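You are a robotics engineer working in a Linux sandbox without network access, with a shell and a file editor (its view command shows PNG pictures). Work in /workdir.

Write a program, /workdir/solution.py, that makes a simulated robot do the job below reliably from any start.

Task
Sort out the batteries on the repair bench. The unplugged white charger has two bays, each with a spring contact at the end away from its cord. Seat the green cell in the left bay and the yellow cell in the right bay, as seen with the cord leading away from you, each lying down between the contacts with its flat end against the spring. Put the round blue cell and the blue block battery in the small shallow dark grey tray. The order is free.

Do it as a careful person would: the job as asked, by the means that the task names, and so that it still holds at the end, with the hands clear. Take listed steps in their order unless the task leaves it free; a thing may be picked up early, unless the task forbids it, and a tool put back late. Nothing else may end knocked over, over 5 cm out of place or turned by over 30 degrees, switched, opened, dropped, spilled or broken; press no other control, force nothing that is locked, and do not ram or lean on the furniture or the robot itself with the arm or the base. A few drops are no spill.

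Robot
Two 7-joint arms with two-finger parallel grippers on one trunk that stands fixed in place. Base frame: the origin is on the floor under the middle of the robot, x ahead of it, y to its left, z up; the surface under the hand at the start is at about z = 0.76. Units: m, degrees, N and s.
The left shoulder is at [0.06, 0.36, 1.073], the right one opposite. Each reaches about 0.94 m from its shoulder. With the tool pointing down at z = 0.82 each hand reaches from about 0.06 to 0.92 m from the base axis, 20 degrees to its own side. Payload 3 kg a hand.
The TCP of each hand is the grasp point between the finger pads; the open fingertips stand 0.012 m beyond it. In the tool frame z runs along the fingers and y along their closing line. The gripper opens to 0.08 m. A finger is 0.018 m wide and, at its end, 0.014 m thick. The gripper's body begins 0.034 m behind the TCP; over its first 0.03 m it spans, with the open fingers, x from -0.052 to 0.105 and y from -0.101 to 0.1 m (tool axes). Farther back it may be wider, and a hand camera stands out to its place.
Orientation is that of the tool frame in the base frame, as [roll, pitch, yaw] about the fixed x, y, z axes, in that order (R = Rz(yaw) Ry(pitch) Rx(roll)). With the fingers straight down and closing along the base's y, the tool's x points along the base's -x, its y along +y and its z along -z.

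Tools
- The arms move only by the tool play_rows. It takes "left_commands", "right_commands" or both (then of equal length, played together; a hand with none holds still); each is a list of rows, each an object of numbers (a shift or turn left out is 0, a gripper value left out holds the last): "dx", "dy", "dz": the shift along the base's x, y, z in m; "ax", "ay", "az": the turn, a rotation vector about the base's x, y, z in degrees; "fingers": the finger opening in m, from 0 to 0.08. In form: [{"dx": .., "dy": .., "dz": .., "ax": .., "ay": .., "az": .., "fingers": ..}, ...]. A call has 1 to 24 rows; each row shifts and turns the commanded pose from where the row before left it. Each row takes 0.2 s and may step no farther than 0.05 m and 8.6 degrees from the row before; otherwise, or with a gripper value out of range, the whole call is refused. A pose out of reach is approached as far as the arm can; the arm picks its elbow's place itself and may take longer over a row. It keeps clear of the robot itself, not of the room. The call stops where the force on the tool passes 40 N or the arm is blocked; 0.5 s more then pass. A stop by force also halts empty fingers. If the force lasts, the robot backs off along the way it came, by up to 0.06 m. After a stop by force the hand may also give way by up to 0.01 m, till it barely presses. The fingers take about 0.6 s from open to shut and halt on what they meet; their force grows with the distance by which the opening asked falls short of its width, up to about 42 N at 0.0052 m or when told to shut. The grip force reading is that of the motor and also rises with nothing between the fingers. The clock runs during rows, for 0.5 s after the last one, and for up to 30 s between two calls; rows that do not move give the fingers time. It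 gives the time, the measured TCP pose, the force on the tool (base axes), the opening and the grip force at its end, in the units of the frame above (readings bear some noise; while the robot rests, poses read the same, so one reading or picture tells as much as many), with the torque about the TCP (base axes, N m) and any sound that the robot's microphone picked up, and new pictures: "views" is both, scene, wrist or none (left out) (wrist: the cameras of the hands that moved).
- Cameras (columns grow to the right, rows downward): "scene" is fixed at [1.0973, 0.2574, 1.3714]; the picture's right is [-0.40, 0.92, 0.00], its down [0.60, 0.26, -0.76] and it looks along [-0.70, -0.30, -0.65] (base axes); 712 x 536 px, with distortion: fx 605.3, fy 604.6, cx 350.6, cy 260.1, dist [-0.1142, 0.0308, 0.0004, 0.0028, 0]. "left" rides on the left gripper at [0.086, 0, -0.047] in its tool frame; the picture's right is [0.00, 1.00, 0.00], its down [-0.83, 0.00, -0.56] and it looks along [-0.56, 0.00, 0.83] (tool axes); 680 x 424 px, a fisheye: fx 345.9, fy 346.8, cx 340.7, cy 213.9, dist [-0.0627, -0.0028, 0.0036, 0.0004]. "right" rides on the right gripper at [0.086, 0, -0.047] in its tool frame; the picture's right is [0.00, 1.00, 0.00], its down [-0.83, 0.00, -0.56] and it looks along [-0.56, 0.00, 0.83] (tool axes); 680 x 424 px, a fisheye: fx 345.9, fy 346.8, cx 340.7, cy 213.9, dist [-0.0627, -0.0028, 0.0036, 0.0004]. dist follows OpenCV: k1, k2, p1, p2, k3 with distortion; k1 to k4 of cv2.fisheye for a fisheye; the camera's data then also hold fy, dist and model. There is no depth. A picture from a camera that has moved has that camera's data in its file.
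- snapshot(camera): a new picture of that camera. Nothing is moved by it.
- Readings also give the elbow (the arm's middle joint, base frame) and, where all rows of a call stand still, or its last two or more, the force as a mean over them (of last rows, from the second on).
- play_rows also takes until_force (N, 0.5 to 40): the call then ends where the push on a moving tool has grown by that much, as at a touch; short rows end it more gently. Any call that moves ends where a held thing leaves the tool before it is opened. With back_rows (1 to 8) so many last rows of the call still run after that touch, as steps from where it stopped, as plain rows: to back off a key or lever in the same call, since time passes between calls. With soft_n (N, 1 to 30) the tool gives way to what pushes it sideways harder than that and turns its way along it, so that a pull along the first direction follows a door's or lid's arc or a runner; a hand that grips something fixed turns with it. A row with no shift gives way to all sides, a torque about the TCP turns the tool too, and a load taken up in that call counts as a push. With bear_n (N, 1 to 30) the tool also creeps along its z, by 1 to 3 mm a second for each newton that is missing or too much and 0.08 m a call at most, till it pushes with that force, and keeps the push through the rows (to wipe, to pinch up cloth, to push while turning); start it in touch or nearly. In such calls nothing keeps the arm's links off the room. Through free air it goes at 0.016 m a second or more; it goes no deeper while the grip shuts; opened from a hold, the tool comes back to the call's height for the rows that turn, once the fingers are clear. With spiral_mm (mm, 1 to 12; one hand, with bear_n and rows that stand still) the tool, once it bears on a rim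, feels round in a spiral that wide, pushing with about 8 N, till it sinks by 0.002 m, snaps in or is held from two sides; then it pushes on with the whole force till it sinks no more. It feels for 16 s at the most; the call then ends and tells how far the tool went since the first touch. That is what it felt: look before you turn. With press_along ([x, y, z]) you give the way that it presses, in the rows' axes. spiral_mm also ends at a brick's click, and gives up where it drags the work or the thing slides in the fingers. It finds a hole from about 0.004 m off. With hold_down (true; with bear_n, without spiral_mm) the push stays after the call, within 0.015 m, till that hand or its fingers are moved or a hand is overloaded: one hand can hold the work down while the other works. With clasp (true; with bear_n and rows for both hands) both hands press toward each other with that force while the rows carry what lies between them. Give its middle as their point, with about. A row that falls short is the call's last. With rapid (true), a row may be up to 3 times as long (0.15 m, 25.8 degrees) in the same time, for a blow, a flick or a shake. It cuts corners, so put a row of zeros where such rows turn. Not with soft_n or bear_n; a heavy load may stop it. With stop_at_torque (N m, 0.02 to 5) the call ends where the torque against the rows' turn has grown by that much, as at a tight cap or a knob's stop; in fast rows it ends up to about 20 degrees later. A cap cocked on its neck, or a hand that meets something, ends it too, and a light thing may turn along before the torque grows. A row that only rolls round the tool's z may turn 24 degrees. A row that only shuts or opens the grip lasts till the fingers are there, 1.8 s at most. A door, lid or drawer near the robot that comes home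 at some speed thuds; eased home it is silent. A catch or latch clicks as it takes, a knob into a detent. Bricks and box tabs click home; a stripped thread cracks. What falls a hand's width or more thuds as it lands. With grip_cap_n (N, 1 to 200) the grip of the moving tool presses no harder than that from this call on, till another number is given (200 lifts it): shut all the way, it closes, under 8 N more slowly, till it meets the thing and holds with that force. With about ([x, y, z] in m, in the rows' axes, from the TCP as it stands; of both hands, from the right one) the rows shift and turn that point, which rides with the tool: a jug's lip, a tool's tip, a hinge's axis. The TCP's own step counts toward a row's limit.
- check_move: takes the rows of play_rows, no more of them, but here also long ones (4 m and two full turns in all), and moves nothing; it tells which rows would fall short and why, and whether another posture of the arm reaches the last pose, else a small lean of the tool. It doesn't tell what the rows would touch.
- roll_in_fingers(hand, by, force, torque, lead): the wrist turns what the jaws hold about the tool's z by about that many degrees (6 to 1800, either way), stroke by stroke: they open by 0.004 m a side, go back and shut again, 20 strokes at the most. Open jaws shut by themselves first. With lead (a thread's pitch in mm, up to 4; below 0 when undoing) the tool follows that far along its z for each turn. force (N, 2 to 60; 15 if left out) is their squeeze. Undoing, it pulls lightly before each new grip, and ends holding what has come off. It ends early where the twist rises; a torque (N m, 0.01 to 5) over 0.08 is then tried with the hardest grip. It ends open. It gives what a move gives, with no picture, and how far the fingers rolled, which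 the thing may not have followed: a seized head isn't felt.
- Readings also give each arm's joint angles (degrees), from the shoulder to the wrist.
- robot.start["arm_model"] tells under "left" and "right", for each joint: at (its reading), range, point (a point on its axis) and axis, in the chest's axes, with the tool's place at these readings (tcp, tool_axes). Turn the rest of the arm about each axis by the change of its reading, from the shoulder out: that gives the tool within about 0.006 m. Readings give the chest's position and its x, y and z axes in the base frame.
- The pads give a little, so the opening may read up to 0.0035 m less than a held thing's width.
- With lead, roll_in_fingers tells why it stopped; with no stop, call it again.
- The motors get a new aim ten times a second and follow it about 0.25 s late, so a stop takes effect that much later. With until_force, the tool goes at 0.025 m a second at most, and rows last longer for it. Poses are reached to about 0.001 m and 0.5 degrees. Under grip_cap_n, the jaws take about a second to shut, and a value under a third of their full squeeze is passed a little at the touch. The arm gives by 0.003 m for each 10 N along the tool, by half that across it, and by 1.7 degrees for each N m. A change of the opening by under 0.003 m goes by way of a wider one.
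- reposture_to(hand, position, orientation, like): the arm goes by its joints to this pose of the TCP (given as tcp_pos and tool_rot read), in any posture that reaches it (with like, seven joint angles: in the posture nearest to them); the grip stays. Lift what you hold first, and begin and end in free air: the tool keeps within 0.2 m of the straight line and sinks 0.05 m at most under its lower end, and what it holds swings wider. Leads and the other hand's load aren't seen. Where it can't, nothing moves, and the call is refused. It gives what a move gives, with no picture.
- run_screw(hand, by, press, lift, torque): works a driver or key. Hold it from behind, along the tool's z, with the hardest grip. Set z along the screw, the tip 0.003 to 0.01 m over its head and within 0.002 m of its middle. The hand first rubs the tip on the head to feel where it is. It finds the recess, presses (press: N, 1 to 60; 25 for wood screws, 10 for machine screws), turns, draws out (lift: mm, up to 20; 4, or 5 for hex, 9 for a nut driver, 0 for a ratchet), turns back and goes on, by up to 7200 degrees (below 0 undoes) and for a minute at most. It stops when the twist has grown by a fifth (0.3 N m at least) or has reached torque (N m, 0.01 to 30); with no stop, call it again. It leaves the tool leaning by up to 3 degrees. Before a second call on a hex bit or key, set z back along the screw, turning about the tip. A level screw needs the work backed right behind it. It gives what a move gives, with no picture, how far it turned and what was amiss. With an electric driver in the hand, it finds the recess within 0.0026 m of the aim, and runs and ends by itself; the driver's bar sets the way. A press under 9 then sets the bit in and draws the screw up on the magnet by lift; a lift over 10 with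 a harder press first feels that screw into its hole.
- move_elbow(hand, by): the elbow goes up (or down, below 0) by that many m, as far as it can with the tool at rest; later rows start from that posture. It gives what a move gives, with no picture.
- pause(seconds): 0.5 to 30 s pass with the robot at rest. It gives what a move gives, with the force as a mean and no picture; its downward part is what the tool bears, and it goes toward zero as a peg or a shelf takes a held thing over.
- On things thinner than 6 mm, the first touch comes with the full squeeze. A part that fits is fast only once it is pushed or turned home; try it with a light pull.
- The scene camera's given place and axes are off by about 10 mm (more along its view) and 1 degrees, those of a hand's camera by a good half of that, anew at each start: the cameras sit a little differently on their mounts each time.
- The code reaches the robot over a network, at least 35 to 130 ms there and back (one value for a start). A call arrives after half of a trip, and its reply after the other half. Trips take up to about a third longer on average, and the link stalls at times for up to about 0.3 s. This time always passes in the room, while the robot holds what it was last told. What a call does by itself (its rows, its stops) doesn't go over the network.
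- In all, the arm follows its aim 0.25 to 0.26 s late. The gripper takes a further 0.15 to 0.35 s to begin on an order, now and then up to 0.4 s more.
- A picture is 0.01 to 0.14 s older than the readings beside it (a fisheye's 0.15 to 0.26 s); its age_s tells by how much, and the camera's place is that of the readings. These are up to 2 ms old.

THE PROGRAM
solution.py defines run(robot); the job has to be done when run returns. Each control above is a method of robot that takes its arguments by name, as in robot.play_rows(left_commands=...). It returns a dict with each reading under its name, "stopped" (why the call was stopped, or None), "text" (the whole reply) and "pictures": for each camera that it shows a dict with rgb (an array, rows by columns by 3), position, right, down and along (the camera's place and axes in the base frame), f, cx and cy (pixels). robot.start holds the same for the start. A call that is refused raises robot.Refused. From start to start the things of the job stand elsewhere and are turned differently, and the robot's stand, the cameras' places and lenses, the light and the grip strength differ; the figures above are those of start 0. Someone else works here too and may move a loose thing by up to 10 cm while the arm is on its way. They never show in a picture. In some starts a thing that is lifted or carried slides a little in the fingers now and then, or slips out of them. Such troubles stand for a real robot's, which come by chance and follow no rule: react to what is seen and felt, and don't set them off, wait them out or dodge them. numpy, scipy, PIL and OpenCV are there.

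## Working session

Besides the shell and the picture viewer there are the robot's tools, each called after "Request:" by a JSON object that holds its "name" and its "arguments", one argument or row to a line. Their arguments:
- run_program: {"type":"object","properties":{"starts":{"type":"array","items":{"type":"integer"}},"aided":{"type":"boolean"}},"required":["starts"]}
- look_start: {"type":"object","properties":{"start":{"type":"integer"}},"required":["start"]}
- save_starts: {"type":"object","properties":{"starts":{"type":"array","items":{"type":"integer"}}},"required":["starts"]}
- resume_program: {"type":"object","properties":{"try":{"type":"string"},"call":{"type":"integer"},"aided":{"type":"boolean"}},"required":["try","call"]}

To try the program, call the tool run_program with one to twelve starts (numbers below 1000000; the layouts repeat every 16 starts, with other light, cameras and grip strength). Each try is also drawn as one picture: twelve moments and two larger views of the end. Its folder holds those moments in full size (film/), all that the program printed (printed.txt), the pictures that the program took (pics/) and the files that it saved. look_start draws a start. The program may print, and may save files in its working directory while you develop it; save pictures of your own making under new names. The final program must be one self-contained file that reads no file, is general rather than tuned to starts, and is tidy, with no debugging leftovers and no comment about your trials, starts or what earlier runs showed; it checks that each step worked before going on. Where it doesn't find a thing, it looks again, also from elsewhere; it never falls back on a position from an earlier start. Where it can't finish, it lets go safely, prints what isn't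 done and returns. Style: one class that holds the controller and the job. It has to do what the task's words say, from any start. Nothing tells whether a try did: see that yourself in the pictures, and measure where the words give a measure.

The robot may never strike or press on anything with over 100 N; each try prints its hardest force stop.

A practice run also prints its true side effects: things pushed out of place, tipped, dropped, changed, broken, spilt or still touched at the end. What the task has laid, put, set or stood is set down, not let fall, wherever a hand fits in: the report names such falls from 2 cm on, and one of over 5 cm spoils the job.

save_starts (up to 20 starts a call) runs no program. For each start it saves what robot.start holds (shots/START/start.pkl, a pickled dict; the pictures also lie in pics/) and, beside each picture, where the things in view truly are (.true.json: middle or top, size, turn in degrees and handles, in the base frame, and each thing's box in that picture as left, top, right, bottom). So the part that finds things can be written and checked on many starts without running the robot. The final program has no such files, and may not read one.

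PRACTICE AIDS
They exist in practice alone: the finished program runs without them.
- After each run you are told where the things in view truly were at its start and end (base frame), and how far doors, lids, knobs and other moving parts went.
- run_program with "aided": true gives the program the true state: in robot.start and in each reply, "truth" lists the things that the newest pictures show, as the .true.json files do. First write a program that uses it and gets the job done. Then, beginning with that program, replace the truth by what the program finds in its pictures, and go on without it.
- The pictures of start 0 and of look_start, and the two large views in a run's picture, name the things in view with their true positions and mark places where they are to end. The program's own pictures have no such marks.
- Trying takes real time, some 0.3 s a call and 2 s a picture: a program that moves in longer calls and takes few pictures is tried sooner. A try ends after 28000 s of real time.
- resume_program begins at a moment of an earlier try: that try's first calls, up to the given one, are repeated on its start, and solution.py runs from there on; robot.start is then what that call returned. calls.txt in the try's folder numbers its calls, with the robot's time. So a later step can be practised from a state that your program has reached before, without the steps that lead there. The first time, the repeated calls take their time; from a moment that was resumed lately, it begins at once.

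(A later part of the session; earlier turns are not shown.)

Request:
{"name": "run_program", "arguments": {
  "starts": [0,5],
  "aided": true
}}

```text
start 0: the program ran to its end; ended at 461 s after 341 calls; force stops 0; side effects: none; picture: runs/010_start0/film.png
truly, at the start (base frame, m): rechargeable cell middle [0.717, 0.187, 0.767], turned -129.0 degrees; left charger bay top [0.758, -0.025, 0.786], turned -90.0 degrees; rechargeable cell middle [0.71, -0.18, 0.767], turned -90.0 degrees; right charger bay top [0.758, -0.075, 0.786], turned -90.0 degrees; rechargeable cell middle [0.632, -0.185, 0.767], turned 111.0 degrees; cell tray top [0.477, 0.128, 0.764], turned -35.0 degrees; block battery middle [0.654, 0.119, 0.784], turned -179.0 degrees; right spring contact middle [0.733, -0.075, 0.793], slid to -0.0 (shut 0.0, open 0.005); cell tray middle [0.477, 0.128, 0.766], turned -35.0 degrees; left spring contact middle [0.733, -0.025, 0.793], slid to -0.0 (shut 0.0, open 0.005); battery charger middle [0.78, -0.05, 0.779], turned -90.0 degrees; lesson disc middle [0.895, -0.395, 0.761], turned -50.0 degrees; music disc middle [0.95, -0.265, 0.761], turned -90.0 degrees; tool drawer middle [0.58, 0.285, 0.623], slid to 0.0 (shut 0.0, open 0.32); lead drawer middle [0.58, -0.385, 0.623], slid to 0.0 (shut 0.0, open 0.32); pliers middle [0.774, 0.525, 0.768], turned -62.0 degrees
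truly, at the end (base frame, m): rechargeable cell middle [0.583, 0.0, 0.767], turned -90.0 degrees; left charger bay top [0.757, -0.025, 0.786], turned -90.0 degrees; rechargeable cell middle [0.757, -0.074, 0.793], turned -90.0 degrees; right charger bay top [0.757, -0.075, 0.786], turned -90.0 degrees; rechargeable cell middle [0.485, 0.123, 0.771], turned -35.0 degrees; cell tray top [0.477, 0.128, 0.764], turned -35.0 degrees; block battery middle [0.466, 0.137, 0.788], turned -124.0 degrees
truly, parts that move: right spring contact slides from 0 (shut) to 5 (open) mm: -0 at the start, -0 to 2 on the way, 2 at the end; left spring contact slides from 0 (shut) to 5 (open) mm: -0 at the start, -0 to 2 on the way, -0 at the end; tool drawer slides from 0 (shut) to 320 (open) mm: 0 at the start, 0 to 0 on the way, 0 at the end; lead drawer slides from 0 (shut) to 320 (open) mm: 0 at the start, 0 to 0 on the way, 0 at the end; disc player lid turns from 0 (shut) to 95 (open) degrees: -0 at the start, -0 to -0 on the way, -0 at the end; heat knob turns from 0 (shut) to 270 (open) degrees: 0 at the start, 0 to 0 on the way, 0 at the end; soldering station switch turns from -12 (shut) to 12 (open) degrees: -12 at the start, -12 to -12 on the way, -12 at the end
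 (0.0,0.0,6.2 yaw -0.0 el -0.0)
  [326s v49 c242 r]   held (-0.4,0.0,7.1 yaw 0.0 el 0.1) -> (-0.7,0.2,7.6 yaw -179.9 el 1.6) ag 0.97 btn 0.28
  [326s v49 c243 r]   route bench (580.0,0.0,767.0 yaw 0.4 el 0.0)
  [330s v50 c246 r]   held (-0.7,0.2,7.6 yaw -179.9 el 1.6) -> (-1.4,-0.0,8.2 yaw 179.9 el 1.2) ag 0.99 btn 0.30
  [330s v50 c247 r]   route bench (580.0,0.0,767.0 yaw 0.4 el 0.0)
  [337s v50 c249 r] release (580.7,0.0,768.5 yaw 0.4 el -0.1) F [-1.0, 0.1, -0.1] (-176.5,51.4,-17.5 yaw -0.1 el -0.1)
  [352s v52 c259 r] inspect yellow cell (707.6,-180.2,770.5 yaw -179.9 el 3.4) 0.74 q -23 51 46
  [352s v52 c260 r] grasp cost 0.98 open 0.034 grip (-0.0,0.0,7.6 yaw -0.0 el 10.0)
  [371s v54 c274 r]   held (-1.1,0.0,7.6 yaw 0.0 el 10.0) -> (-0.9,0.4,9.1 yaw 179.9 el -9.9) ag 0.97 btn 0.44
  [371s v54 c275 r]   route bench (540.0,-80.0,767.0 yaw 0.4 el 0.0)
  [376s v55 c278 r]   held (-0.9,0.4,9.1 yaw 179.9 el -9.9) -> (-1.6,0.1,9.4 yaw 179.8 el -10.8) ag 0.99 btn 0.42
  [376s v55 c279 r]   route bench (540.0,-80.0,767.0 yaw 0.4 el 0.0)
  [382s v55 c281 r] release (540.7,-80.0,770.1 yaw 0.4 el 0.2) F [-0.4, 0.7, -0.7] (-216.8,-28.7,-15.9 yaw -0.0 el 0.2)
  [396s v57 c291 r] inspect yellow cell (542.6,-80.5,767.0 yaw 0.5 el 0.0) 0.79 q -21 35 51
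  [396s v57 c292 r] grasp cost 0.81 open 0.034 grip (-0.0,0.0,7.6 yaw -0.0 el 10.0)
  [409s v59 c303 r]   held (-0.5,0.0,8.3 yaw -0.0 el 9.9) -> (-0.2,0.2,8.0 yaw -0.1 el 9.6) ag 0.80 btn 0.62
  [409s v59 c304 r]   route bench (540.0,-80.0,767.0 yaw 0.4 el 0.0)
  [412s v60 c307 r]   held (-0.2,0.2,8.0 yaw -0.1 el 9.6) -> (0.0,0.2,7.7 yaw -0.2 el 10.0) ag 0.81 btn 0.53
  [417s v61 c311 r]   held (0.0,0.2,7.7 yaw -0.2 el 10.0) -> (0.2,0.3,7.7 yaw -0.2 el 9.5) ag 0.89 btn 0.59
  [417s v61 c312 r]   route bench (540.0,-80.0,767.0 yaw 0.5 el 0.0)
  [422s v62 c315 r]   held (0.2,0.3,7.7 yaw -0.2 el 9.5) -> (0.1,0.4,7.5 yaw -0.1 el 9.9) ag 0.81 btn 0.53
  [427s v63 c319 r]   held (0.1,0.4,7.5 yaw -0.1 el 9.9) -> (0.3,0.2,7.6 yaw -0.4 el 9.5) ag 0.93 btn 0.61
  [435s v64 c325 r]   held (0.3,0.2,7.6 yaw -0.4 el 9.5) -> (0.3,0.6,7.2 yaw 0.3 el 9.2) ag 0.70 btn 0.28
  [435s v64 c325 r] release (757.7,-74.9,797.4 yaw -0.2 el 0.2) F [0.8, -0.2, -1.1] (0.6,-24.3,11.4 yaw -0.3 el 0.2)
  [444s v64 c332 r] pressed tip z 800.1 F [0.1, 0.3, 0.3]
  [455s v66 c340 r] inspect yellow cell (756.2,-74.6,793.3 yaw 0.1 el 1.0) 0.97 q 13 51 14
Not done: green cell.
views 67 calls 341 real 536 {'play_rows': 410, 'snapshot': 84, 'check_move': 14}

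start 5: the program ran to its end; ended at 569 s after 373 calls; force stops 0; side effects: none; picture: runs/010_start5/film.png
truly, at the start (base frame, m): rechargeable cell middle [0.743, 0.175, 0.767], turned 107.0 degrees; left charger bay top [0.808, 0.075, 0.786], turned -90.0 degrees; rechargeable cell middle [0.76, -0.08, 0.767], turned -90.0 degrees; right charger bay top [0.808, 0.025, 0.786], turned -90.0 degrees; rechargeable cell middle [0.692, -0.063, 0.767], turned -174.0 degrees; cell tray top [0.574, 0.216, 0.764], turned -172.0 degrees; block battery middle [0.731, 0.281, 0.784], turned 40.0 degrees; cell tray middle [0.574, 0.216, 0.766], turned -172.0 degrees; right spring contact middle [0.783, 0.025, 0.793], slid to -0.0 (shut 0.0, open 0.005); left spring contact middle [0.783, 0.075, 0.793], slid to -0.0 (shut 0.0, open 0.005); battery charger middle [0.83, 0.05, 0.779], turned -90.0 degrees; tool drawer middle [0.63, 0.385, 0.623], slid to 0.0 (shut 0.0, open 0.32); lesson disc middle [0.945, -0.295, 0.761], turned -50.0 degrees; lead drawer middle [0.63, -0.285, 0.623], slid to 0.0 (shut 0.0, open 0.32); music disc middle [1.0, -0.165, 0.761], turned -90.0 degrees
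truly, at the end (base frame, m): rechargeable cell middle [0.542, -0.001, 0.767], turned -90.0 degrees; left charger bay top [0.809, 0.073, 0.786], turned -89.0 degrees; rechargeable cell middle [0.81, 0.023, 0.793], turned -89.0 degrees; right charger bay top [0.81, 0.023, 0.786], turned -89.0 degrees; rechargeable cell middle [0.559, 0.214, 0.771], turned -172.0 degrees; cell tray top [0.574, 0.216, 0.764], turned -172.0 degrees; block battery middle [0.59, 0.22, 0.788], turned 99.0 degrees
truly, parts that move: right spring contact slides from 0 (shut) to 5 (open) mm: -0 at the start, -0 to 2.3 on the way, 2 at the end; left spring contact slides from 0 (shut) to 5 (open) mm: -0 at the start, -0 to 2.1 on the way, -0 at the end; tool drawer slides from 0 (shut) to 320 (open) mm: 0 at the start, 0 to 0 on the way, 0 at the end; lead drawer slides from 0 (shut) to 320 (open) mm: 0 at the start, 0 to 0 on the way, 0 at the end; soldering station switch turns from -12 (shut) to 12 (open) degrees: -12 at the start, -12 to -12 on the way, -12 at the end; heat knob turns from 0 (shut) to 270 (open) degrees: 0 at the start, 0 to 0 on the way, 0 at the end; disc player play key slides from 0 (shut) to 2 (open) mm: -0 at the start, -0 to -0 on the way, -0 at the end
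.2 el 9.5) -> (-1.5,-0.3,14.8 yaw 0.5 el 9.8) ag 0.96 btn 0.00
  [391s v52 c251 l]   route bench (540.0,0.0,767.0 yaw -0.2 el 0.0)
  [397s v52 c253 l] release (540.3,-0.3,767.0 yaw -0.2 el -0.0) F [-0.2, 0.0, -0.7] (-266.6,-51.7,-19.0 yaw 0.0 el -0.0)
  [412s v54 c262 l] inspect yellow cell FAILED(445.8,77.4,797.0 yaw 90.2 el 0.0) q 8 10 28
  [425s v56 c269 l] inspect yellow cell (756.7,-79.6,769.6 yaw -179.9 el 1.9) 0.75 q 8 72 49
  [425s v56 c270 l] grasp cost 1.52 open 0.034 grip (-0.1,0.0,9.8 yaw -180.0 el -26.0)
  [439s v58 c282 l]   held (0.5,0.0,10.1 yaw 180.0 el -26.0) -> (-2.2,-0.1,11.6 yaw 0.5 el 22.6) ag 0.96 btn 0.39
  [439s v58 c283 l]   route bench (660.0,0.0,767.0 yaw -0.1 el 0.0)
  [444s v59 c286 l]   held (-2.2,-0.1,11.6 yaw 0.5 el 22.6) -> (-2.2,-0.6,12.0 yaw 0.2 el 22.5) ag 0.91 btn 0.50
  [444s v59 c287 l]   route bench (660.0,0.0,767.0 yaw -0.2 el 0.0)
  [451s v59 c289 l] release (660.7,0.0,767.3 yaw -0.3 el -0.0) F [0.1, 0.7, -0.1] (-145.8,-51.3,-18.7 yaw -0.1 el -0.0)
  [465s v61 c299 l] inspect yellow cell (660.7,-0.3,767.0 yaw -0.2 el 0.0) 0.77 q 14 45 21
  [465s v61 c300 l] grasp cost 2.01 open 0.034 grip (-0.1,-0.0,11.0 yaw -0.0 el 34.0)
  [485s v63 c314 l]   held (-1.3,0.0,11.2 yaw -0.0 el 34.4) -> (-2.1,-0.5,12.0 yaw -0.6 el 34.3) ag 0.97 btn 0.39
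  [489s v64 c318 l]   held (-2.1,-0.5,12.0 yaw -0.6 el 34.3) -> (-2.2,-0.4,12.0 yaw -1.2 el 34.0) ag 0.94 btn 0.36
  [499s v65 c326 l]   held (-2.2,-0.4,12.0 yaw -1.2 el 34.0) -> (-2.5,-0.1,12.1 yaw -1.7 el 33.8) ag 0.94 btn 0.60
  [499s v65 c326 l] release (806.7,25.9,796.4 yaw 0.3 el -0.3) F [-0.2, -0.5, -1.0] (-1.1,-23.5,10.4 yaw -0.1 el -0.3)
The yellow cell: it did not go down into its bay.
  [523s v67 c342 l] inspect yellow cell (807.6,25.0,793.2 yaw 0.5 el 1.1) 0.94 q 15 59 15
  [523s v67 c343 l] grasp cost 4.1 open 0.034 grip (-2.4,0.0,14.3 yaw -0.0 el 34.0)
  [540s v69 c355 l]   held (-3.2,0.0,14.1 yaw 0.0 el 33.5) -> (-3.7,-0.2,14.9 yaw -0.2 el 33.3) ag 0.96 btn 0.43
  [543s v70 c359 l]   held (-3.7,-0.2,14.9 yaw -0.2 el 33.3) -> (-3.9,0.0,15.1 yaw -0.7 el 33.3) ag 0.96 btn 0.31
  [551s v71 c365 l]   held (-3.9,0.0,15.1 yaw -0.7 el 33.3) -> (-3.5,0.1,14.6 yaw -0.8 el 32.7) ag 0.94 btn 0.50
  [551s v71 c365 l] release (807.6,24.0,797.8 yaw 0.3 el 0.6) F [2.1, 0.5, -0.6] (-0.8,-24.5,11.8 yaw -0.6 el 0.6)
  [562s v71 c371 l] pressed tip z 800.0 F [0.9, -0.5, 1.2]
Not done: green cell, yellow cell.
views 72 calls 373 real 629 {'play_rows': 501, 'snapshot': 87, 'check_move': 14}
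```

```bash
cd /workdir && ls && wc -l p1_vision.py p2_job.py dev.py && cat mk.sh ed.py
```

```text
base.py
cal0.pkl
cal0b.pkl
cam0.py
col.py
corr0.npy
dev.py
e1.py
e2.py
e3.py
e4.py
e5.py
ed.py
fitgeo.py
fitgeo2.py
geo.pkl
m0.pkl
mk.sh
mont.py
ov.py
p1_vision.py
p2_job.py
pics
rl.py
runs
shots
sol.py
solution.py
start0
t1.py
t2.py
t3.py
t4.py
t5.py
t6.py
t7.py
tab.py
v
  652 p1_vision.py
  595 p2_job.py
   48 dev.py
 1295 total
#!/bin/sh
# mk.sh [dev]
cd /workdir
if [ "$1" = dev ]; then cat p1_vision.py p2_job.py dev.py > solution.py; else cat p1_vision.py p2_job.py > solution.py; fi
cat p1_vision.py p2_job.py > sol.py
python -c "import solution"
def edit(path, *pairs):
    s=open(path).read()
    for a,b in zip(pairs[::2],pairs[1::2]):
        if isinstance(a,tuple):
            i=s.index(a[0]); j=s.index(a[1],i+1); s=s[:i]+b+s[j:]
        else:
            assert s.count(a)==1,(s.count(a),a); s=s.replace(a,b)
    open(path,'w').write(s)
```

```bash
cd /workdir && cat p1_vision.py
```

```text
"""Sorts the batteries on the repair bench.

The hand cameras are calibrated on the charger, and every thing is located by fitting its
outline. A cell enters its bay button first: the button is set against the fixed contact, the
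flat end is lowered down the spring's ramp, and the shut fingertips press the cell home. The
blue batteries are set down in the tray by touch.

Lengths are in metres and angles in degrees. A pose is a 4 x 4 matrix in the base frame.
"""
from itertools import islice, product
from operator import itemgetter
from types import SimpleNamespace

import cv2
import numpy as np
from numpy.linalg import inv, norm
from scipy.optimize import least_squares
from scipy.spatial.transform import Rotation

MM = 0.001
BENCH_Z = 0.76

# The loose things. A cell's x axis runs from its flat end to its button.
CELL_SIZE = np.array([48.1, 13.9, 13.9]) * MM
CELL_RADIUS = CELL_SIZE[1] / 2
BUTTON_X = 25.6 * MM
END_FOR_END = np.diag([-1.0, -1.0, 1.0, 1.0])
BLOCK_SIZE = np.array([26, 17.2, 45]) * MM
BLOCK_TERMINALS = 3 * MM
TRAY_SIZE = np.array([99.5, 69.5, 12]) * MM
TRAY_INSIDE = np.array([47, 32]) * MM
TRAY_FLOOR_Z = -2 * MM
TRAY_BOXES = np.array([[[-50, -35, -6], [50, 35, -2]],
                       [[-50, -35, -6], [-47, 35, 6]], [[47, -35, -6], [50, 35, 6]],
                       [[-50, -35, -6], [50, -32, 6]], [[-50, 32, -6], [50, 35, 6]]]) * MM
GREEN, YELLOW, BLUE, BLOCK, TRAY = "green cell", "yellow cell", "blue cell", "block battery", "tray"
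CHARGER, BENCH = "charger", "bench"
CELLS = (GREEN, YELLOW, BLUE)
COLOUR = {GREEN: "green", YELLOW: "yellow", BLUE: "blue", BLOCK: "blue", TRAY: "grey"}
SIZES = {GREEN: [CELL_SIZE], YELLOW: [CELL_SIZE], BLUE: [CELL_SIZE], TRAY: [TRAY_SIZE],
         BLOCK: [BLOCK_SIZE, BLOCK_SIZE[[2, 0, 1]], BLOCK_SIZE[[2, 1, 0]]]}

# The charger, as boxes. Its origin is on the deck between the bays, and x points to the cord.
DECK = 26 * MM
BAY_Y = {GREEN: 25 * MM, YELLOW: -25 * MM}
CONTACT_X = 25.25 * MM
CHARGER_BODY = np.array([[[-43, -57.5, -26], [87, 57.5, 0]]]) * MM
CHARGER_BLACK = np.array(
    [[[43.3, -32.1, 0], [77.1, 41.6, 0.2]],
     [[27.6, -44.5, 0], [31.1, 44.5, 10.2]],
     [[-35.3, -44.5, 0], [-32.6, 44.5, 7.1]]]
    + [[[-26.1, y - 1.05, 0], [27.6, y + 1.05, 4.3]] for y in (-35.7, -14.25, 14.25, 35.7)]) * MM
CHARGER_METAL = np.array(
    [[[25.2, y - 6, 0], [29.2, y + 6, 12.3]] for y in (-25, 25)]
    + [[[-28.5, y - 6, 0], [-21.5, y + 6, 16.6]] for y in (-25, 25)]) * MM
CHARGER_BOXES = np.vstack([CHARGER_BODY, CHARGER_BLACK, CHARGER_METAL])

# The hand, as boxes in the tool frame. The finger's are measured from its pad.
FINGER = np.array([[[-9, 0, -8], [9, 14, 12]], [[-10.5, 3, -36], [10.5, 27, -12]]]) * MM
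HAND = np.array([[[-32, -104, -125], [32, 104, -31]],
                 [[-53, -22, -85], [-32, 22, -31]],
                 [[32, -20, -75], [108, 20, -31]],
                 [[-60, -70, -250], [60, 70, -110]]]) * MM
WIDE = 0.08
DOWN = np.diag([-1.0, 1.0, -1.0, 1.0])

# The arms.
SIDE = {"left": 1, "right": -1}
SHOULDER = {hand: np.array([0.06, 0.36 * side, 1.073]) for hand, side in SIDE.items()}
ARM_LENGTH = 0.695
WRIST_BEHIND, WRIST_ASIDE = 0.207, 0.088
WRIST_RANGE = 150
WORKING_RADIUS = 0.88
TRAVEL_Z = BENCH_Z + 0.065
EASY_SPAN = 0.74
PARKING = np.array([0.34, 0.49, 1.06])
ROWS_PER_CALL = 24
REACH_CHECKS = 12

# Tints: that of the wood under the lamps and in white light, and what sets each colour off.
WOOD_AS_LIT, WOOD = (0.28, -0.58), np.array([0.21, -0.38])
HUE = {"green": (-1, 0), "yellow": (0, -1), "blue": (-1, 1), "grey": (-1, 1)}

# Fitting: how far a thing may shift and turn, and the agreement that settles where it is.
ON_A_PLANE = (0.005, 0.005, 0, 0, 0, 8)
HELD_FAST = (0.0003, 0.0005, 0.0003, 0, 0.4, 0.5)
SLID = (0.003, 0.0005, 0.003, 0, 4, 0.5)
UNCALIBRATED = (0.02, 0.02, 0.01, 1, 1, 5)
OUTLINE_POINTS = 120
EDGE_STEP = 0.5
CONVINCING = 0.68
WELL_TRUSTED = 0.62
BUTTON_CONTRAST = 0.28

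# The job. A station is the x and y that the left hand points at, its yaw and its distance;
# those for calibration are in the charger's frame. The right hand mirrors them.
ORDER = (BLUE, BLOCK, GREEN, YELLOW)
ROUNDS, ATTEMPTS = 1, 3
SURVEY_STATIONS = (((0.62, 0.1, 0, 0.22), (0.42, 0.16, 0, 0.24)),
                   ((0.56, 0.38, 0, 0.22), (0.76, 0.3, 180, 0.2), (0.78, 0.02, 180, 0.18)),
                   ((0.74, 0.1, 90, 0.15), (0.52, 0.02, 90, 0.17), (0.5, 0.3, 180, 0.17)))
CALIBRATION_STATIONS = ((0, 0.05, 0, 0.16), (0.02, -0.02, 0, 0.07), (-0.05, 0.01, 90, 0.08),
                        (0, 0.07, 180, 0.08), (0, 0, 170, 0.06))
PITCHES = (0, 10, 18, 26, 34, -12)
GRIP_DEPTH = 6 * MM
RELEASE_GAP = 10 * MM
ENTRY_Z, ENTRY_TILT = 11 * MM, 17

first = itemgetter(0)


# ---------------------------------------------------------------- geometry

def frame(position=(0, 0, 0), turn=(0, 0, 0)):
    """The pose with this position and this rotation vector."""
    pose = np.eye(4)
    pose[:3, :3] = cv2.Rodrigues(np.radians(np.asarray(turn, float)))[0]
    pose[:3, 3] = position
    return pose


def transform(pose, points):
    return np.asarray(points) @ pose[:3, :3].T + pose[:3, 3]


def raised(pose, height):
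    return frame((0, 0, height)) @ pose


def nudged(pose, change, axes=np.eye(3)):
    """The pose shifted and turned about its own origin, along the given axes."""
    result = frame(turn=axes @ change[3:]) @ pose
    result[:3, 3] = pose[:3, 3] + axes @ change[:3]
    return result


def difference(start, end):
    """The shift and the rotation vector that lead from one pose to another."""
    turn = Rotation.from_matrix(end[:3, :3] @ start[:3, :3].T).as_rotvec(degrees=True)
    return end[:3, 3] - start[:3, 3], turn


def bearing(vector):
    return np.degrees(np.arctan2(vector[1], vector[0]))


def wrapped(angle):
    return (angle + 180) % 360 - 180


def unit(vectors):
    return vectors / (norm(vectors, axis=-1, keepdims=True) + 1e-12)


def turn_between(start, end):
    """The shortest rotation vector from one direction to another."""
    axis = np.cross(start, end)
    return unit(axis) * np.degrees(np.arctan2(norm(axis), np.dot(start, end)))


def levelled(pose, height=None):
    """The pose without its tilt, and at this height if one is given."""
    x, y, z = pose[:3, 3]
    return frame((x, y, z if height is None else height), (0, 0, bearing(pose[:, 0])))


def tilt_of(pose):
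    return norm(turn_between((0, 0, 1), pose[:3, 2]))


def span(hand, place):
    """How far a place is from a shoulder, as seen from above."""
    return norm(place[:2] - SHOULDER[hand][:2])


def box_points(boxes, spacing):
    """Points all over the faces of some boxes."""
    points = []
    for low, high in boxes:
        ticks = [np.linspace(a, b, int(np.ceil((b - a) / spacing)) + 1) for a, b in zip(low, high)]
        grid = np.stack(np.meshgrid(*ticks), -1).reshape(-1, 3)
        points.append(grid[((grid == low) | (grid == high)).any(1)])
    return np.vstack(points)


FINGER_POINTS = np.vstack([box_points(FINGER[:1], 3.6 * MM), box_points(FINGER[1:], 8 * MM)])
HAND_POINTS = np.vstack([box_points(HAND[:3], 14 * MM), box_points(HAND[3:], 30 * MM)])


def fingers_at(opening):
    """The points of the two fingers at this opening."""
    finger = FINGER_POINTS + (0, opening / 2, 0)
    return finger, finger * (1, -1, 1)


def make_thing(name, size, pose):
    """A loose thing, with the corner points whose hull is its outline."""
    if name in CELLS:
        angles = np.linspace(0, 2 * np.pi, 36, endpoint=False)
        rings = product((-1, 1), ((0, MM), (MM, 0)))
        corners = [(end * (size[0] / 2 - back), (CELL_RADIUS - inset) * np.cos(angle),
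                    (CELL_RADIUS - inset) * np.sin(angle))
                   for end, (back, inset) in rings for angle in angles]
    else:
        corners = [(size / 2 - bevel) * signs for signs in product((-1, 1), repeat=3)
                   for bevel in (1 - np.eye(3)) * MM]
    return SimpleNamespace(name=name, size=size, pose=pose, corners=np.array(corners), trust=0.0)


def moved_to(thing, pose):
    return SimpleNamespace(**{**vars(thing), "pose": pose})


def corners_of(thing):
    return transform(thing.pose, thing.corners)


def solid_of(thing):
    """A thing as an obstacle: a level pose and boxes in it."""
    if thing.name == TRAY:
        return thing.pose, TRAY_BOXES
    level = levelled(thing.pose)
    corners = transform(inv(level), corners_of(thing))
    spare = np.eye(3)[np.argmax(thing.size)] * (BLOCK_TERMINALS if thing.name == BLOCK else MM)
    return level, np.array([[corners.min(0) - spare, corners.max(0) + spare]])


def rays_hit(origin, rays, boxes, length=np.inf):
    """Whether each ray from the origin meets any of the boxes within so many times its length."""
    with np.errstate(all="ignore"):
        spans = (boxes - origin) / rays[:, None, None, :]
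    near, far = spans.min(2).max(2), spans.max(2).min(2)
    return ((near <= far) & (far > 0) & (near < length)).any(1)


def solve(residuals, spread):
    """The change, within about the given spread, that robustly minimises pixel residuals."""
    spread = np.asarray(spread, float)
    basis = np.diag(spread)[:, spread > 0]
    fit = least_squares(lambda x: np.r_[residuals(basis @ (x - 1)), 0.5 * (x - 1)],
                        np.ones(basis.shape[1]), loss="soft_l1", f_scale=0.5,
                        diff_step=1e-4, ftol=1e-4, max_nfev=30)
    return basis @ (fit.x - 1)


# ---------------------------------------------------------------- pictures

def lens_gain(picture, angle):
    return np.polyval(np.r_[picture["dist"][3::-1], 1], angle ** 2)


def project(view, points):
    """The pixels of points, through the fisheye lens."""
    picture = view.picture
    local = (np.asarray(points) - view.pose[:3, 3]) @ view.pose[:3, :3]
    radius = np.hypot(local[..., 0], local[..., 1]) + 1e-12
    angle = np.arctan2(radius, local[..., 2])
    scale = angle * lens_gain(picture, angle) / radius
    return (local[..., :2] * scale[..., None] * (picture["f"], picture["fy"])
            + (picture["cx"], picture["cy"]))


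def pixel_rays(view, pixels):
    """The directions, in the base frame, in which pixels look."""
    picture = view.picture
    flat = (pixels - (picture["cx"], picture["cy"])) / (picture["f"], picture["fy"])
    angle = radius = norm(flat, axis=-1)
    for _ in range(8):
        angle = radius / lens_gain(picture, angle)
    return np.c_[unit(flat) * np.sin(angle)[:, None], np.cos(angle)] @ view.pose[:3, :3].T


def sample(image, pixels):
    """The image's values on a grid of pixels; zero outside of it."""
    pixels = np.clip(pixels, -9, 9999).astype(np.float32)
    return cv2.remap(image.astype(np.float32, copy=False), pixels[..., 0], pixels[..., 1],
                     cv2.INTER_LINEAR)


def disc(radius):
    return cv2.getStructuringElement(cv2.MORPH_ELLIPSE, (2 * radius + 1, 2 * radius + 1))


def grown(mask, radius):
    return cv2.dilate(mask.astype(np.uint8), disc(radius)) > 0


def rim_of(view, points, count):
    """So many points, evenly spaced in the picture, along the outline of a convex body."""
    rays = points - view.pose[:3, 3]
    rays = transform(frame(turn=turn_between(rays.mean(0), (0, 0, 1))), rays)
    flat = (rays[:, :2] / np.maximum(abs(rays[:, 2:]), MM)).astype(np.float32)
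    order = cv2.convexHull(flat, returnPoints=False)[:, 0]
    rim = points[np.r_[order, order[0]]]
    run = np.r_[0, np.cumsum(norm(np.diff(project(view, rim), axis=0), axis=1))]
    spots = np.linspace(0, run[-1], count, endpoint=False)
    return np.column_stack([np.interp(spots, run, values) for values in rim.T])


def silhouette(view, points):
    """The pixels that the convex body with these points covers."""
    corners = np.round(project(view, rim_of(view, points, 200))).astype(np.int32)
    return cv2.fillPoly(np.zeros(view.clear.shape, np.uint8), [corners], 1) > 0


def tints(rgb):
    """The logarithms of red and of blue over green."""
    logs = np.log(rgb + 4)
    return logs[..., ::2] - logs[..., 1:2]


def white_balanced(rgb, clear):
    """The picture without its colour cast, as judged by the bench's wood."""
    seen, wood = tints(rgb[clear][::7]), np.array(WOOD_AS_LIT)
    for width in (0.25, 0.12):
        near = norm(seen - wood, axis=1) < width
        if near.any():
            wood = np.median(seen[near], axis=0)
    return rgb * np.exp(np.insert(WOOD - wood, 1, 0)).astype(np.float32)


def colour_masks(rgb):
    red, blue = np.moveaxis(tints(cv2.GaussianBlur(rgb, (0, 0), 0.8)), -1, 0)
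    return {"wood": (abs(red - WOOD[0]) < 0.16) & (abs(blue - WOOD[1]) < 0.23),
            "green": (red < -0.15) & (blue < -0.08),
            "yellow": (blue < -0.64) & (abs(red - 0.21) < 0.22),
            "blue": (blue > 0.21) & (red < -0.1),
            "grey": (abs(blue - 0.04) < 0.19) & (abs(red + 0.02) < 0.15)}


def make_view(picture, mount, tool, opening):
    """A hand camera's picture, with its corrected pose and the pixels that show the room."""
    given = frame(picture["position"])
    axes = np.c_[picture["right"], picture["down"], picture["along"]]
    given[:3, :3] = Rotation.from_matrix(axes).as_matrix()
    view = SimpleNamespace(picture=picture, pose=given if mount is None else given @ mount)
    rows, columns = np.indices(picture["rgb"].shape[:2])
    view.clear = np.hypot(columns - picture["cx"], rows - picture["cy"]) < 0.98 * picture["f"]
    for finger in fingers_at(opening):
        view.clear &= ~grown(silhouette(view, transform(tool, finger)), 20 if mount is None else 2)
    view.rgb = white_balanced(picture["rgb"].astype(np.float32), view.clear)
    view.masks = colour_masks(view.rgb)
    return view


def seen_from(view, pose):
    return SimpleNamespace(**{**vars(view), "pose": pose})


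# ---------------------------------------------------------------- finding the loose things

def in_sight(view, points, solids):
    """Which points the picture shows, hidden neither by the hand nor by any of the solids."""
    seen = sample(view.clear, project(view, points)[None])[0] > 0.99
    for pose, boxes in solids.values():
        eye = transform(inv(pose), view.pose[:3, 3])
        local = transform(inv(pose), points)
        standing = boxes[:, 1, 2] > local[:, 2].min() + 2.5 * MM
        seen &= ~rays_hit(eye, local - eye, boxes[standing], 1)
    return seen


def outline(view, thing, solids, reach):
    """A thing's visible outline, with the edges that lie within reach pixels across it."""
    points = rim_of(view, corners_of(thing), OUTLINE_POINTS)
    pixels = project(view, points)
    along = unit(np.roll(pixels, -1, 0) - np.roll(pixels, 1, 0))
    normals = along[:, ::-1] * (1, -1)
    normals *= np.sign((normals * (pixels - pixels.mean(0))).sum())
    steps = np.arange(-reach - 2, reach + 2.1, EDGE_STEP)
    line = pixels[:, None] + steps[:, None] * normals[:, None]
    colours = np.mean([sample(view.rgb, line + k * along[:, None]) for k in (-1.2, 0, 1.2)], axis=0)
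    colours = cv2.GaussianBlur(colours, (7, 1), 1.2)
    inner, outer = colours[:, :-8], colours[:, 8:]
    slope = norm(colours[:, 5:-3] - colours[:, 3:-5], axis=2)
    peaks = (slope > np.roll(slope, 1, 1)) & (slope >= np.roll(slope, -1, 1))
    peaks &= sample(view.clear, line[:, 4:-4]) > 0.99
    sharpness = np.clip(slope / (colours[:, 4:-4].mean(2) + 15) / 0.1 - 0.3, 0, 1)
    fading = np.clip((tints(inner) - tints(outer)) @ HUE[COLOUR[thing.name]] / 0.15, -0.4, 1)
    seen = in_sight(view, points, solids)
    return SimpleNamespace(view=view, points=transform(inv(thing.pose), points[seen]),
                           pixels=pixels[seen], normals=normals[seen],
                           edges=(peaks * sharpness * (1 + fading) / 2)[seen])


def align(thing, rims, spread, axes, reach):
    """The thing, moved within about the spread so that its outlines lie on the strongest edges."""
    basis = np.diag(spread)[:, np.array(spread) > 0]

    def offsets(change):
        pose = nudged(thing.pose, change, axes)
        return np.concatenate([
            ((project(rim.view, transform(pose, rim.points)) - rim.pixels) * rim.normals).sum(1)
            for rim in rims])

    slopes = np.column_stack([offsets(change / 1000) * 1000 for change in basis.T])
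    edges = np.pad(np.vstack([rim.edges for rim in rims]), ((0, 0), (40, 40)))
    count, freedoms = slopes.shape
    best, random = np.zeros(freedoms), np.random.default_rng(0)
    for radius in np.geomspace(reach / 4, 0.1, 9):
        shape = np.linalg.cholesky(inv(slopes.T @ slopes / (count * radius ** 2) + np.eye(freedoms)))
        tries = best + random.normal(size=(600, freedoms)) @ shape.T
        nearness = cv2.GaussianBlur(edges, (61, 1), max(0.8, radius / 2) / EDGE_STEP)
        columns = tries @ slopes.T / EDGE_STEP + (edges.shape[1] - 1) / 2
        support = sample(nearness / (nearness.max() + 1e-9),
                         np.dstack(np.broadcast_arrays(columns, np.arange(count)))).mean(1)
        best = tries[np.argsort(0.005 * (tries ** 2).sum(1) - support)[:5]].mean(0)
    return moved_to(thing, nudged(thing.pose, basis @ best, axes))


def colour_share(view, thing, solids, scales):
    """How much of the outline, scaled about the middle, has the thing's colour; None if hidden."""
    middle = thing.pose[:3, 3]
    rim = rim_of(view, corners_of(thing), OUTLINE_POINTS)
    rim = rim[in_sight(view, rim, solids)]
    if len(rim) < OUTLINE_POINTS / 4:
        return None
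    points = [middle + (rim - middle) * scale for scale in scales]
    return sample(view.masks[COLOUR[thing.name]], project(view, points)).mean()


def agreement(view, thing, solids):
    """From 0 to 1: how well the picture's edges and colours bear out a thing in this pose."""
    inside = colour_share(view, thing, solids, (0.5, 0.7, 0.85))
    if inside is None:
        return 0.0
    outside = colour_share(view, thing, solids, (1.35,))
    edges = outline(view, thing, solids, 1.5).edges * (0.8, 1.3, 1.5, 1.5, 1.5, 1.3, 0.8)
    return min(np.minimum(edges.max(1), 1).mean(), 0.4 + 1.5 * inside) - max(0, outside - 0.1)


def track(thing, views, solids, spread, axes=np.eye(3), reach=16):
    """Fits a thing to pictures, from where it is believed to be. Gives the worst agreement too."""
    for pixels in (reach, 5):
        rims = [outline(view, thing, solids, pixels) for view in views]
        if min(len(rim.points) for rim in rims) < OUTLINE_POINTS / 4:
            return 0.0, thing
        thing = align(thing, rims, spread, axes, pixels)
    return min(agreement(view, thing, solids) for view in views), thing


def patches(view, colour):
    """The convex outlines of the solid patches of a colour."""
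    mask = (view.masks[colour] & view.clear).astype(np.uint8)
    mask = cv2.morphologyEx(mask, cv2.MORPH_CLOSE, disc(2))
    mask = cv2.morphologyEx(mask, cv2.MORPH_OPEN, disc(4 if colour == "grey" else 1))
    smallest = 900 if colour == "grey" else 90
    for contour in cv2.findContours(mask, cv2.RETR_EXTERNAL, cv2.CHAIN_APPROX_SIMPLE)[0]:
        hull = cv2.convexHull(contour).astype(np.float32)
        if cv2.contourArea(contour) > max(smallest, cv2.contourArea(hull) / 3):
            yield hull


def explanations(view, colour, patch):
    """Level things, on the bench or as high as the charger, with how well they cover a patch."""
    moments = cv2.moments(patch)
    eye = view.pose[:3, 3]
    ray = pixel_rays(view, np.array([[moments["m10"], moments["m01"]]]) / moments["m00"])[0]
    shapes = [(name, size) for name in SIZES if COLOUR[name] == colour for size in SIZES[name]]
    for (name, size), support in product(shapes, (0,) if colour == "grey" else (0, DECK + 4 * MM)):
        place = eye + ray * (BENCH_Z + support + size[2] / 2 - eye[2]) / min(ray[2], -0.01)
        if ray[2] > -0.35 or min(span(hand, place) for hand in SIDE) > WORKING_RADIUS:
            continue
        thing, options = make_thing(name, size, np.eye(4)), []
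        for yaw in range(0, 180, 12):
            guess = moved_to(thing, frame(place, (0, 0, yaw)))
            shape = cv2.convexHull(project(view, corners_of(guess)).astype(np.float32))
            common = cv2.intersectConvexConvex(shape, patch)[0]
            options.append((common / (cv2.contourArea(shape) + moments["m00"] - common), guess))
        yield from (option for k, option in enumerate(options)
                    if option[0] >= max(0.35, options[k - 1][0], options[k + 1 - len(options)][0]))


def sightings(view):
    """The things that a picture seems to show, the most trusted first."""
    found = []
    for colour, patch in ((colour, patch) for colour in HUE for patch in patches(view, colour)):
        fits = []
        for cover, guess in sorted(explanations(view, colour, patch), key=first)[-3:]:
            sight = guess.pose[:3, 3] - view.pose[:3, 3]
            spread = (0.008, 0.008, 0.02 * norm(sight), 0, 0, 12)
            score, thing = track(guess, [view], {}, spread, reach=int(np.clip(3 / norm(sight), 8, 28)))
            thing.trust = score - norm(sight)
            sight = thing.pose[:3, 3] - view.pose[:3, 3]
            thing.pose[:3, 3] += sight * (guess.pose[2, 3] - thing.pose[2, 3]) / sight[2]
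            if score > 0.6:
                fits.append((score + cover / 3, thing))
        if fits:
            found.append(max(fits, key=first)[1])
    return sorted(found, key=lambda thing: -thing.trust)


def is_missing(view, thing, solids):
    """Whether a picture shows a thing's place from close by, without the thing."""
    if norm(thing.pose[:3, 3] - view.pose[:3, 3]) > 0.3:
        return False
    if in_sight(view, rim_of(view, corners_of(thing), OUTLINE_POINTS), solids).mean() < 0.6:
        return False
    return colour_share(view, thing, solids, (0.3, 0.6, 0.9)) < 0.1


def triangulate(guesses, views, solids):
    """The thing in the pose that all the pictures bear out, or None."""
    name = guesses[0].name
    spread = ON_A_PLANE if name == TRAY else (0.008, 0.008, 0.008, 8 * (name == BLOCK), 8, 10)
    score, thing = max((track(guess, views, solids, spread, guess.pose[:3, :3], 24)
                        for guess in guesses), key=first)
    rest = BENCH_Z + thing.size[2] / 2
    if score < CONVINCING or thing.pose[2, 3] < rest - 4 * MM:
        return None
    if thing.pose[2, 3] < rest + 2 * MM and tilt_of(thing.pose) < 8:
        thing = moved_to(thing, levelled(thing.pose, rest))
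        thing = track(thing, views, solids, ON_A_PLANE, reach=5)[1]
    elif name in CELLS:
        pitch = -np.degrees(np.arcsin(thing.pose[2, 0]))
        thing.pose = levelled(thing.pose) @ frame(turn=(0, pitch, 0))
    thing.trust = score
    return thing


def button_evidence(view, cell):
    """Above zero if the end that faces the camera looks as the cell's pose has it.

    The flat end has one colour all over, while the other has a grey button in its middle.
    """
    end = np.sign((view.pose[:3, 3] - cell.pose[:3, 3]) @ cell.pose[:3, 0])

    def tint(proud, radii, angles):
        points = [(end * (cell.size[0] / 2 + proud), radius * np.cos(angle), radius * np.sin(angle))
                  for radius in radii for angle in np.radians(angles)]
        colour = sample(view.rgb, project(view, transform(cell.pose, points))[None])[0].mean(0)
        return np.log(colour + 4) - np.log(colour + 4).mean()

    middle = tint(0.8 * MM, (0.7 * MM, 1.6 * MM), range(0, 360, 45))
    rim = tint(0, (4.7 * MM, 5.5 * MM), range(-15, 196, 15))
    return end * ((rim - middle) @ unit(rim) - BUTTON_CONTRAST)


# ---------------------------------------------------------------- finding the charger

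def guess_charger(view):
    """The pose in which the charger's top best matches the picture, seen as from above."""
    step = 2.5 * MM
    x, y = np.meshgrid(np.arange(0.3, 1.1, step), np.arange(-0.6, 0.6, step))
    pixels = project(view, np.dstack([x, y, np.full_like(x, BENCH_Z + DECK)]))
    brightness = view.rgb[..., 1] / np.median(view.rgb[..., 1][view.clear])
    white = sample(np.minimum(brightness, 1) ** 2 * (view.masks["grey"] & view.clear), pixels)
    half = 34
    window = np.dstack(np.meshgrid(*[np.arange(-half, half + 1) * step] * 2, 0)).reshape(-1, 3)
    middle = CHARGER_BODY[0].mean(0) * (1, 1, 0)
    best = (-np.inf, None)
    for yaw in range(0, 360, 6):
        local = transform(frame(middle, (0, 0, -yaw)), window)[:, None, :2]
        body, black = [((local > boxes[:, 0, :2] - MM) & (local < boxes[:, 1, :2] + MM)).all(2).any(1)
                       for boxes in (CHARGER_BODY, CHARGER_BLACK)]
        pattern = (body & ~black).reshape(2 * half + 1, -1).astype(np.float32)
        pattern = cv2.GaussianBlur(pattern, (0, 0), 1.2)
        scores = cv2.matchTemplate(white, pattern - pattern.mean(), cv2.TM_CCORR)
        _, score, _, (column, row) = cv2.minMaxLoc(scores)
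        place = (x[0, column + half], y[row + half, 0], BENCH_Z + DECK)
        best = max(best, (score, frame(place, (0, 0, yaw)) @ frame(-middle)), key=first)
    return best[1]


def charger_edges(view, charger):
    """The points at which black parts stand out against the white deck, and the way to the white."""
    eye = transform(inv(charger), view.pose[:3, 3])
    edges = []
    for box, axis, ends in product(CHARGER_BLACK, range(3), product((0, 1), repeat=2)):
        others = [k for k in range(3) if k != axis]
        point, out = np.zeros(3), np.zeros(3)
        point[others], out[others] = box[ends, others], 2 * np.array(ends) - 1
        if ((eye - point) * out > 0).sum() == 1:
            for point[axis] in np.arange(box[0, axis] + MM, box[1, axis] - MM, 2 * MM):
                edges.append((point.copy(), np.eye(3)[axis], out))
    points, along, out = np.swapaxes(edges, 0, 1)
    rays = points - eye
    across = unit(np.cross(rays, along))
    across *= (np.sign((across * out).sum(1)) * norm(rays, axis=1) / view.picture["f"])[:, None]
    usable = ~rays_hit(eye, rays - 2 * across, CHARGER_METAL)
    for beside in (rays + 0.5 * across, rays + 3 * across):
        deck = (eye - beside * eye[2] / beside[:, 2:])[:, :2]
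        usable &= ~rays_hit(eye, beside, np.vstack([CHARGER_BLACK, CHARGER_METAL]))
        usable &= ((deck > CHARGER_BODY[0, 0, :2] + 4 * MM)
                   & (deck < CHARGER_BODY[0, 1, :2] - 4 * MM)).all(1)
    pixels, ahead, aside = [project(view, transform(charger, points + offset))
                            for offset in (0, along * MM, across)]
    normals = unit(ahead - pixels)[:, ::-1] * (1, -1)
    normals *= np.sign((normals * (aside - pixels)).sum(1))[:, None]
    covered = grown(~view.clear | view.masks["green"] | view.masks["yellow"], 4)
    usable &= sample(~covered, pixels[None])[0] > 0.99
    return points[usable], pixels[usable], normals[usable]


def match_edges(view, charger, reach):
    """Looks for each edge point of the charger within so many pixels of where it should be."""
    points, pixels, normals = charger_edges(view, charger)
    if len(points) < 40:
        return None
    steps = np.arange(-reach - 2, reach + 2.1, 0.25)
    line = pixels[:, None] + steps[:, None] * normals[:, None]
    sideways = (normals[:, ::-1] * (1, -1))[:, None]
    grey = view.rgb.mean(2)
    profile = np.mean([sample(grey, line + k * sideways) for k in (-1, 0, 1)], axis=0)
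    profile = cv2.GaussianBlur(profile, (9, 1), 1.6)
    slope = profile[:, 10:-6] - profile[:, 6:-10]
    peaks = (slope >= np.roll(slope, 1, 1)) & (slope >= np.roll(slope, -1, 1))
    peaks[:, [0, -1]] = False
    strength = peaks * slope / (profile[:, :-16] + 10)
    offsets, found = steps[8:-8][strength.argmax(1)], strength.max(1) > 0.12
    return SimpleNamespace(points=points[found], normals=normals[found],
                           pixels=(pixels + offsets[:, None] * normals)[found],
                           share=np.mean(found & (abs(offsets) < 1.3)))


def edge_errors(view, charger, match):
    offsets = project(view, transform(charger, match.points)) - match.pixels
    errors = (offsets * match.normals).sum(1)
    return errors - np.clip(errors.sum() / max(len(errors), 1), -0.4, 0.4)


def fit_charger(view, charger, spread):
    """The charger's pose near a guess, from its edges; None if the picture does not bear it out."""
    pixels_per_mm = view.picture["f"] * MM / norm(view.pose[:3, 3] - charger[:3, 3])
    pose = charger
    for reach in (7, 4, 2, 1):
        match = match_edges(view, pose, max(2, round(reach * pixels_per_mm)))
        if match is None:
            return None
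        change = solve(lambda c: edge_errors(view, nudged(charger, c), match), spread)
        pose = nudged(charger, change)
    match = match_edges(view, pose, 3)
    return pose if match and match.share > 0.6 else None


def fit_mount(views, poses):
    """The correction of a camera's mount under which its sightings of the charger agree.

    Gives the correction, the charger's pose and the error that remains, in pixels.
    """
    matches = [match_edges(view, pose, 2) for view, pose in zip(views, poses)]
    start = levelled(poses[0], BENCH_Z + DECK)

    def errors(change):
        mount, charger = frame(change[:3], change[3:6]), nudged(start, change[6:])
        return [edge_errors(seen_from(view, view.pose @ mount), charger, match)
                for view, match in zip(views, matches)]

    change = solve(lambda c: np.concatenate(errors(c)),
                   (0.01, 0.01, 0.01, 1, 1, 1, 0.02, 0.02, 0, 0, 0, 3))
    worst = max(np.median(abs(error)) for error in errors(change))
    return frame(change[:3], change[3:6]), nudged(start, change[6:]), worst
```

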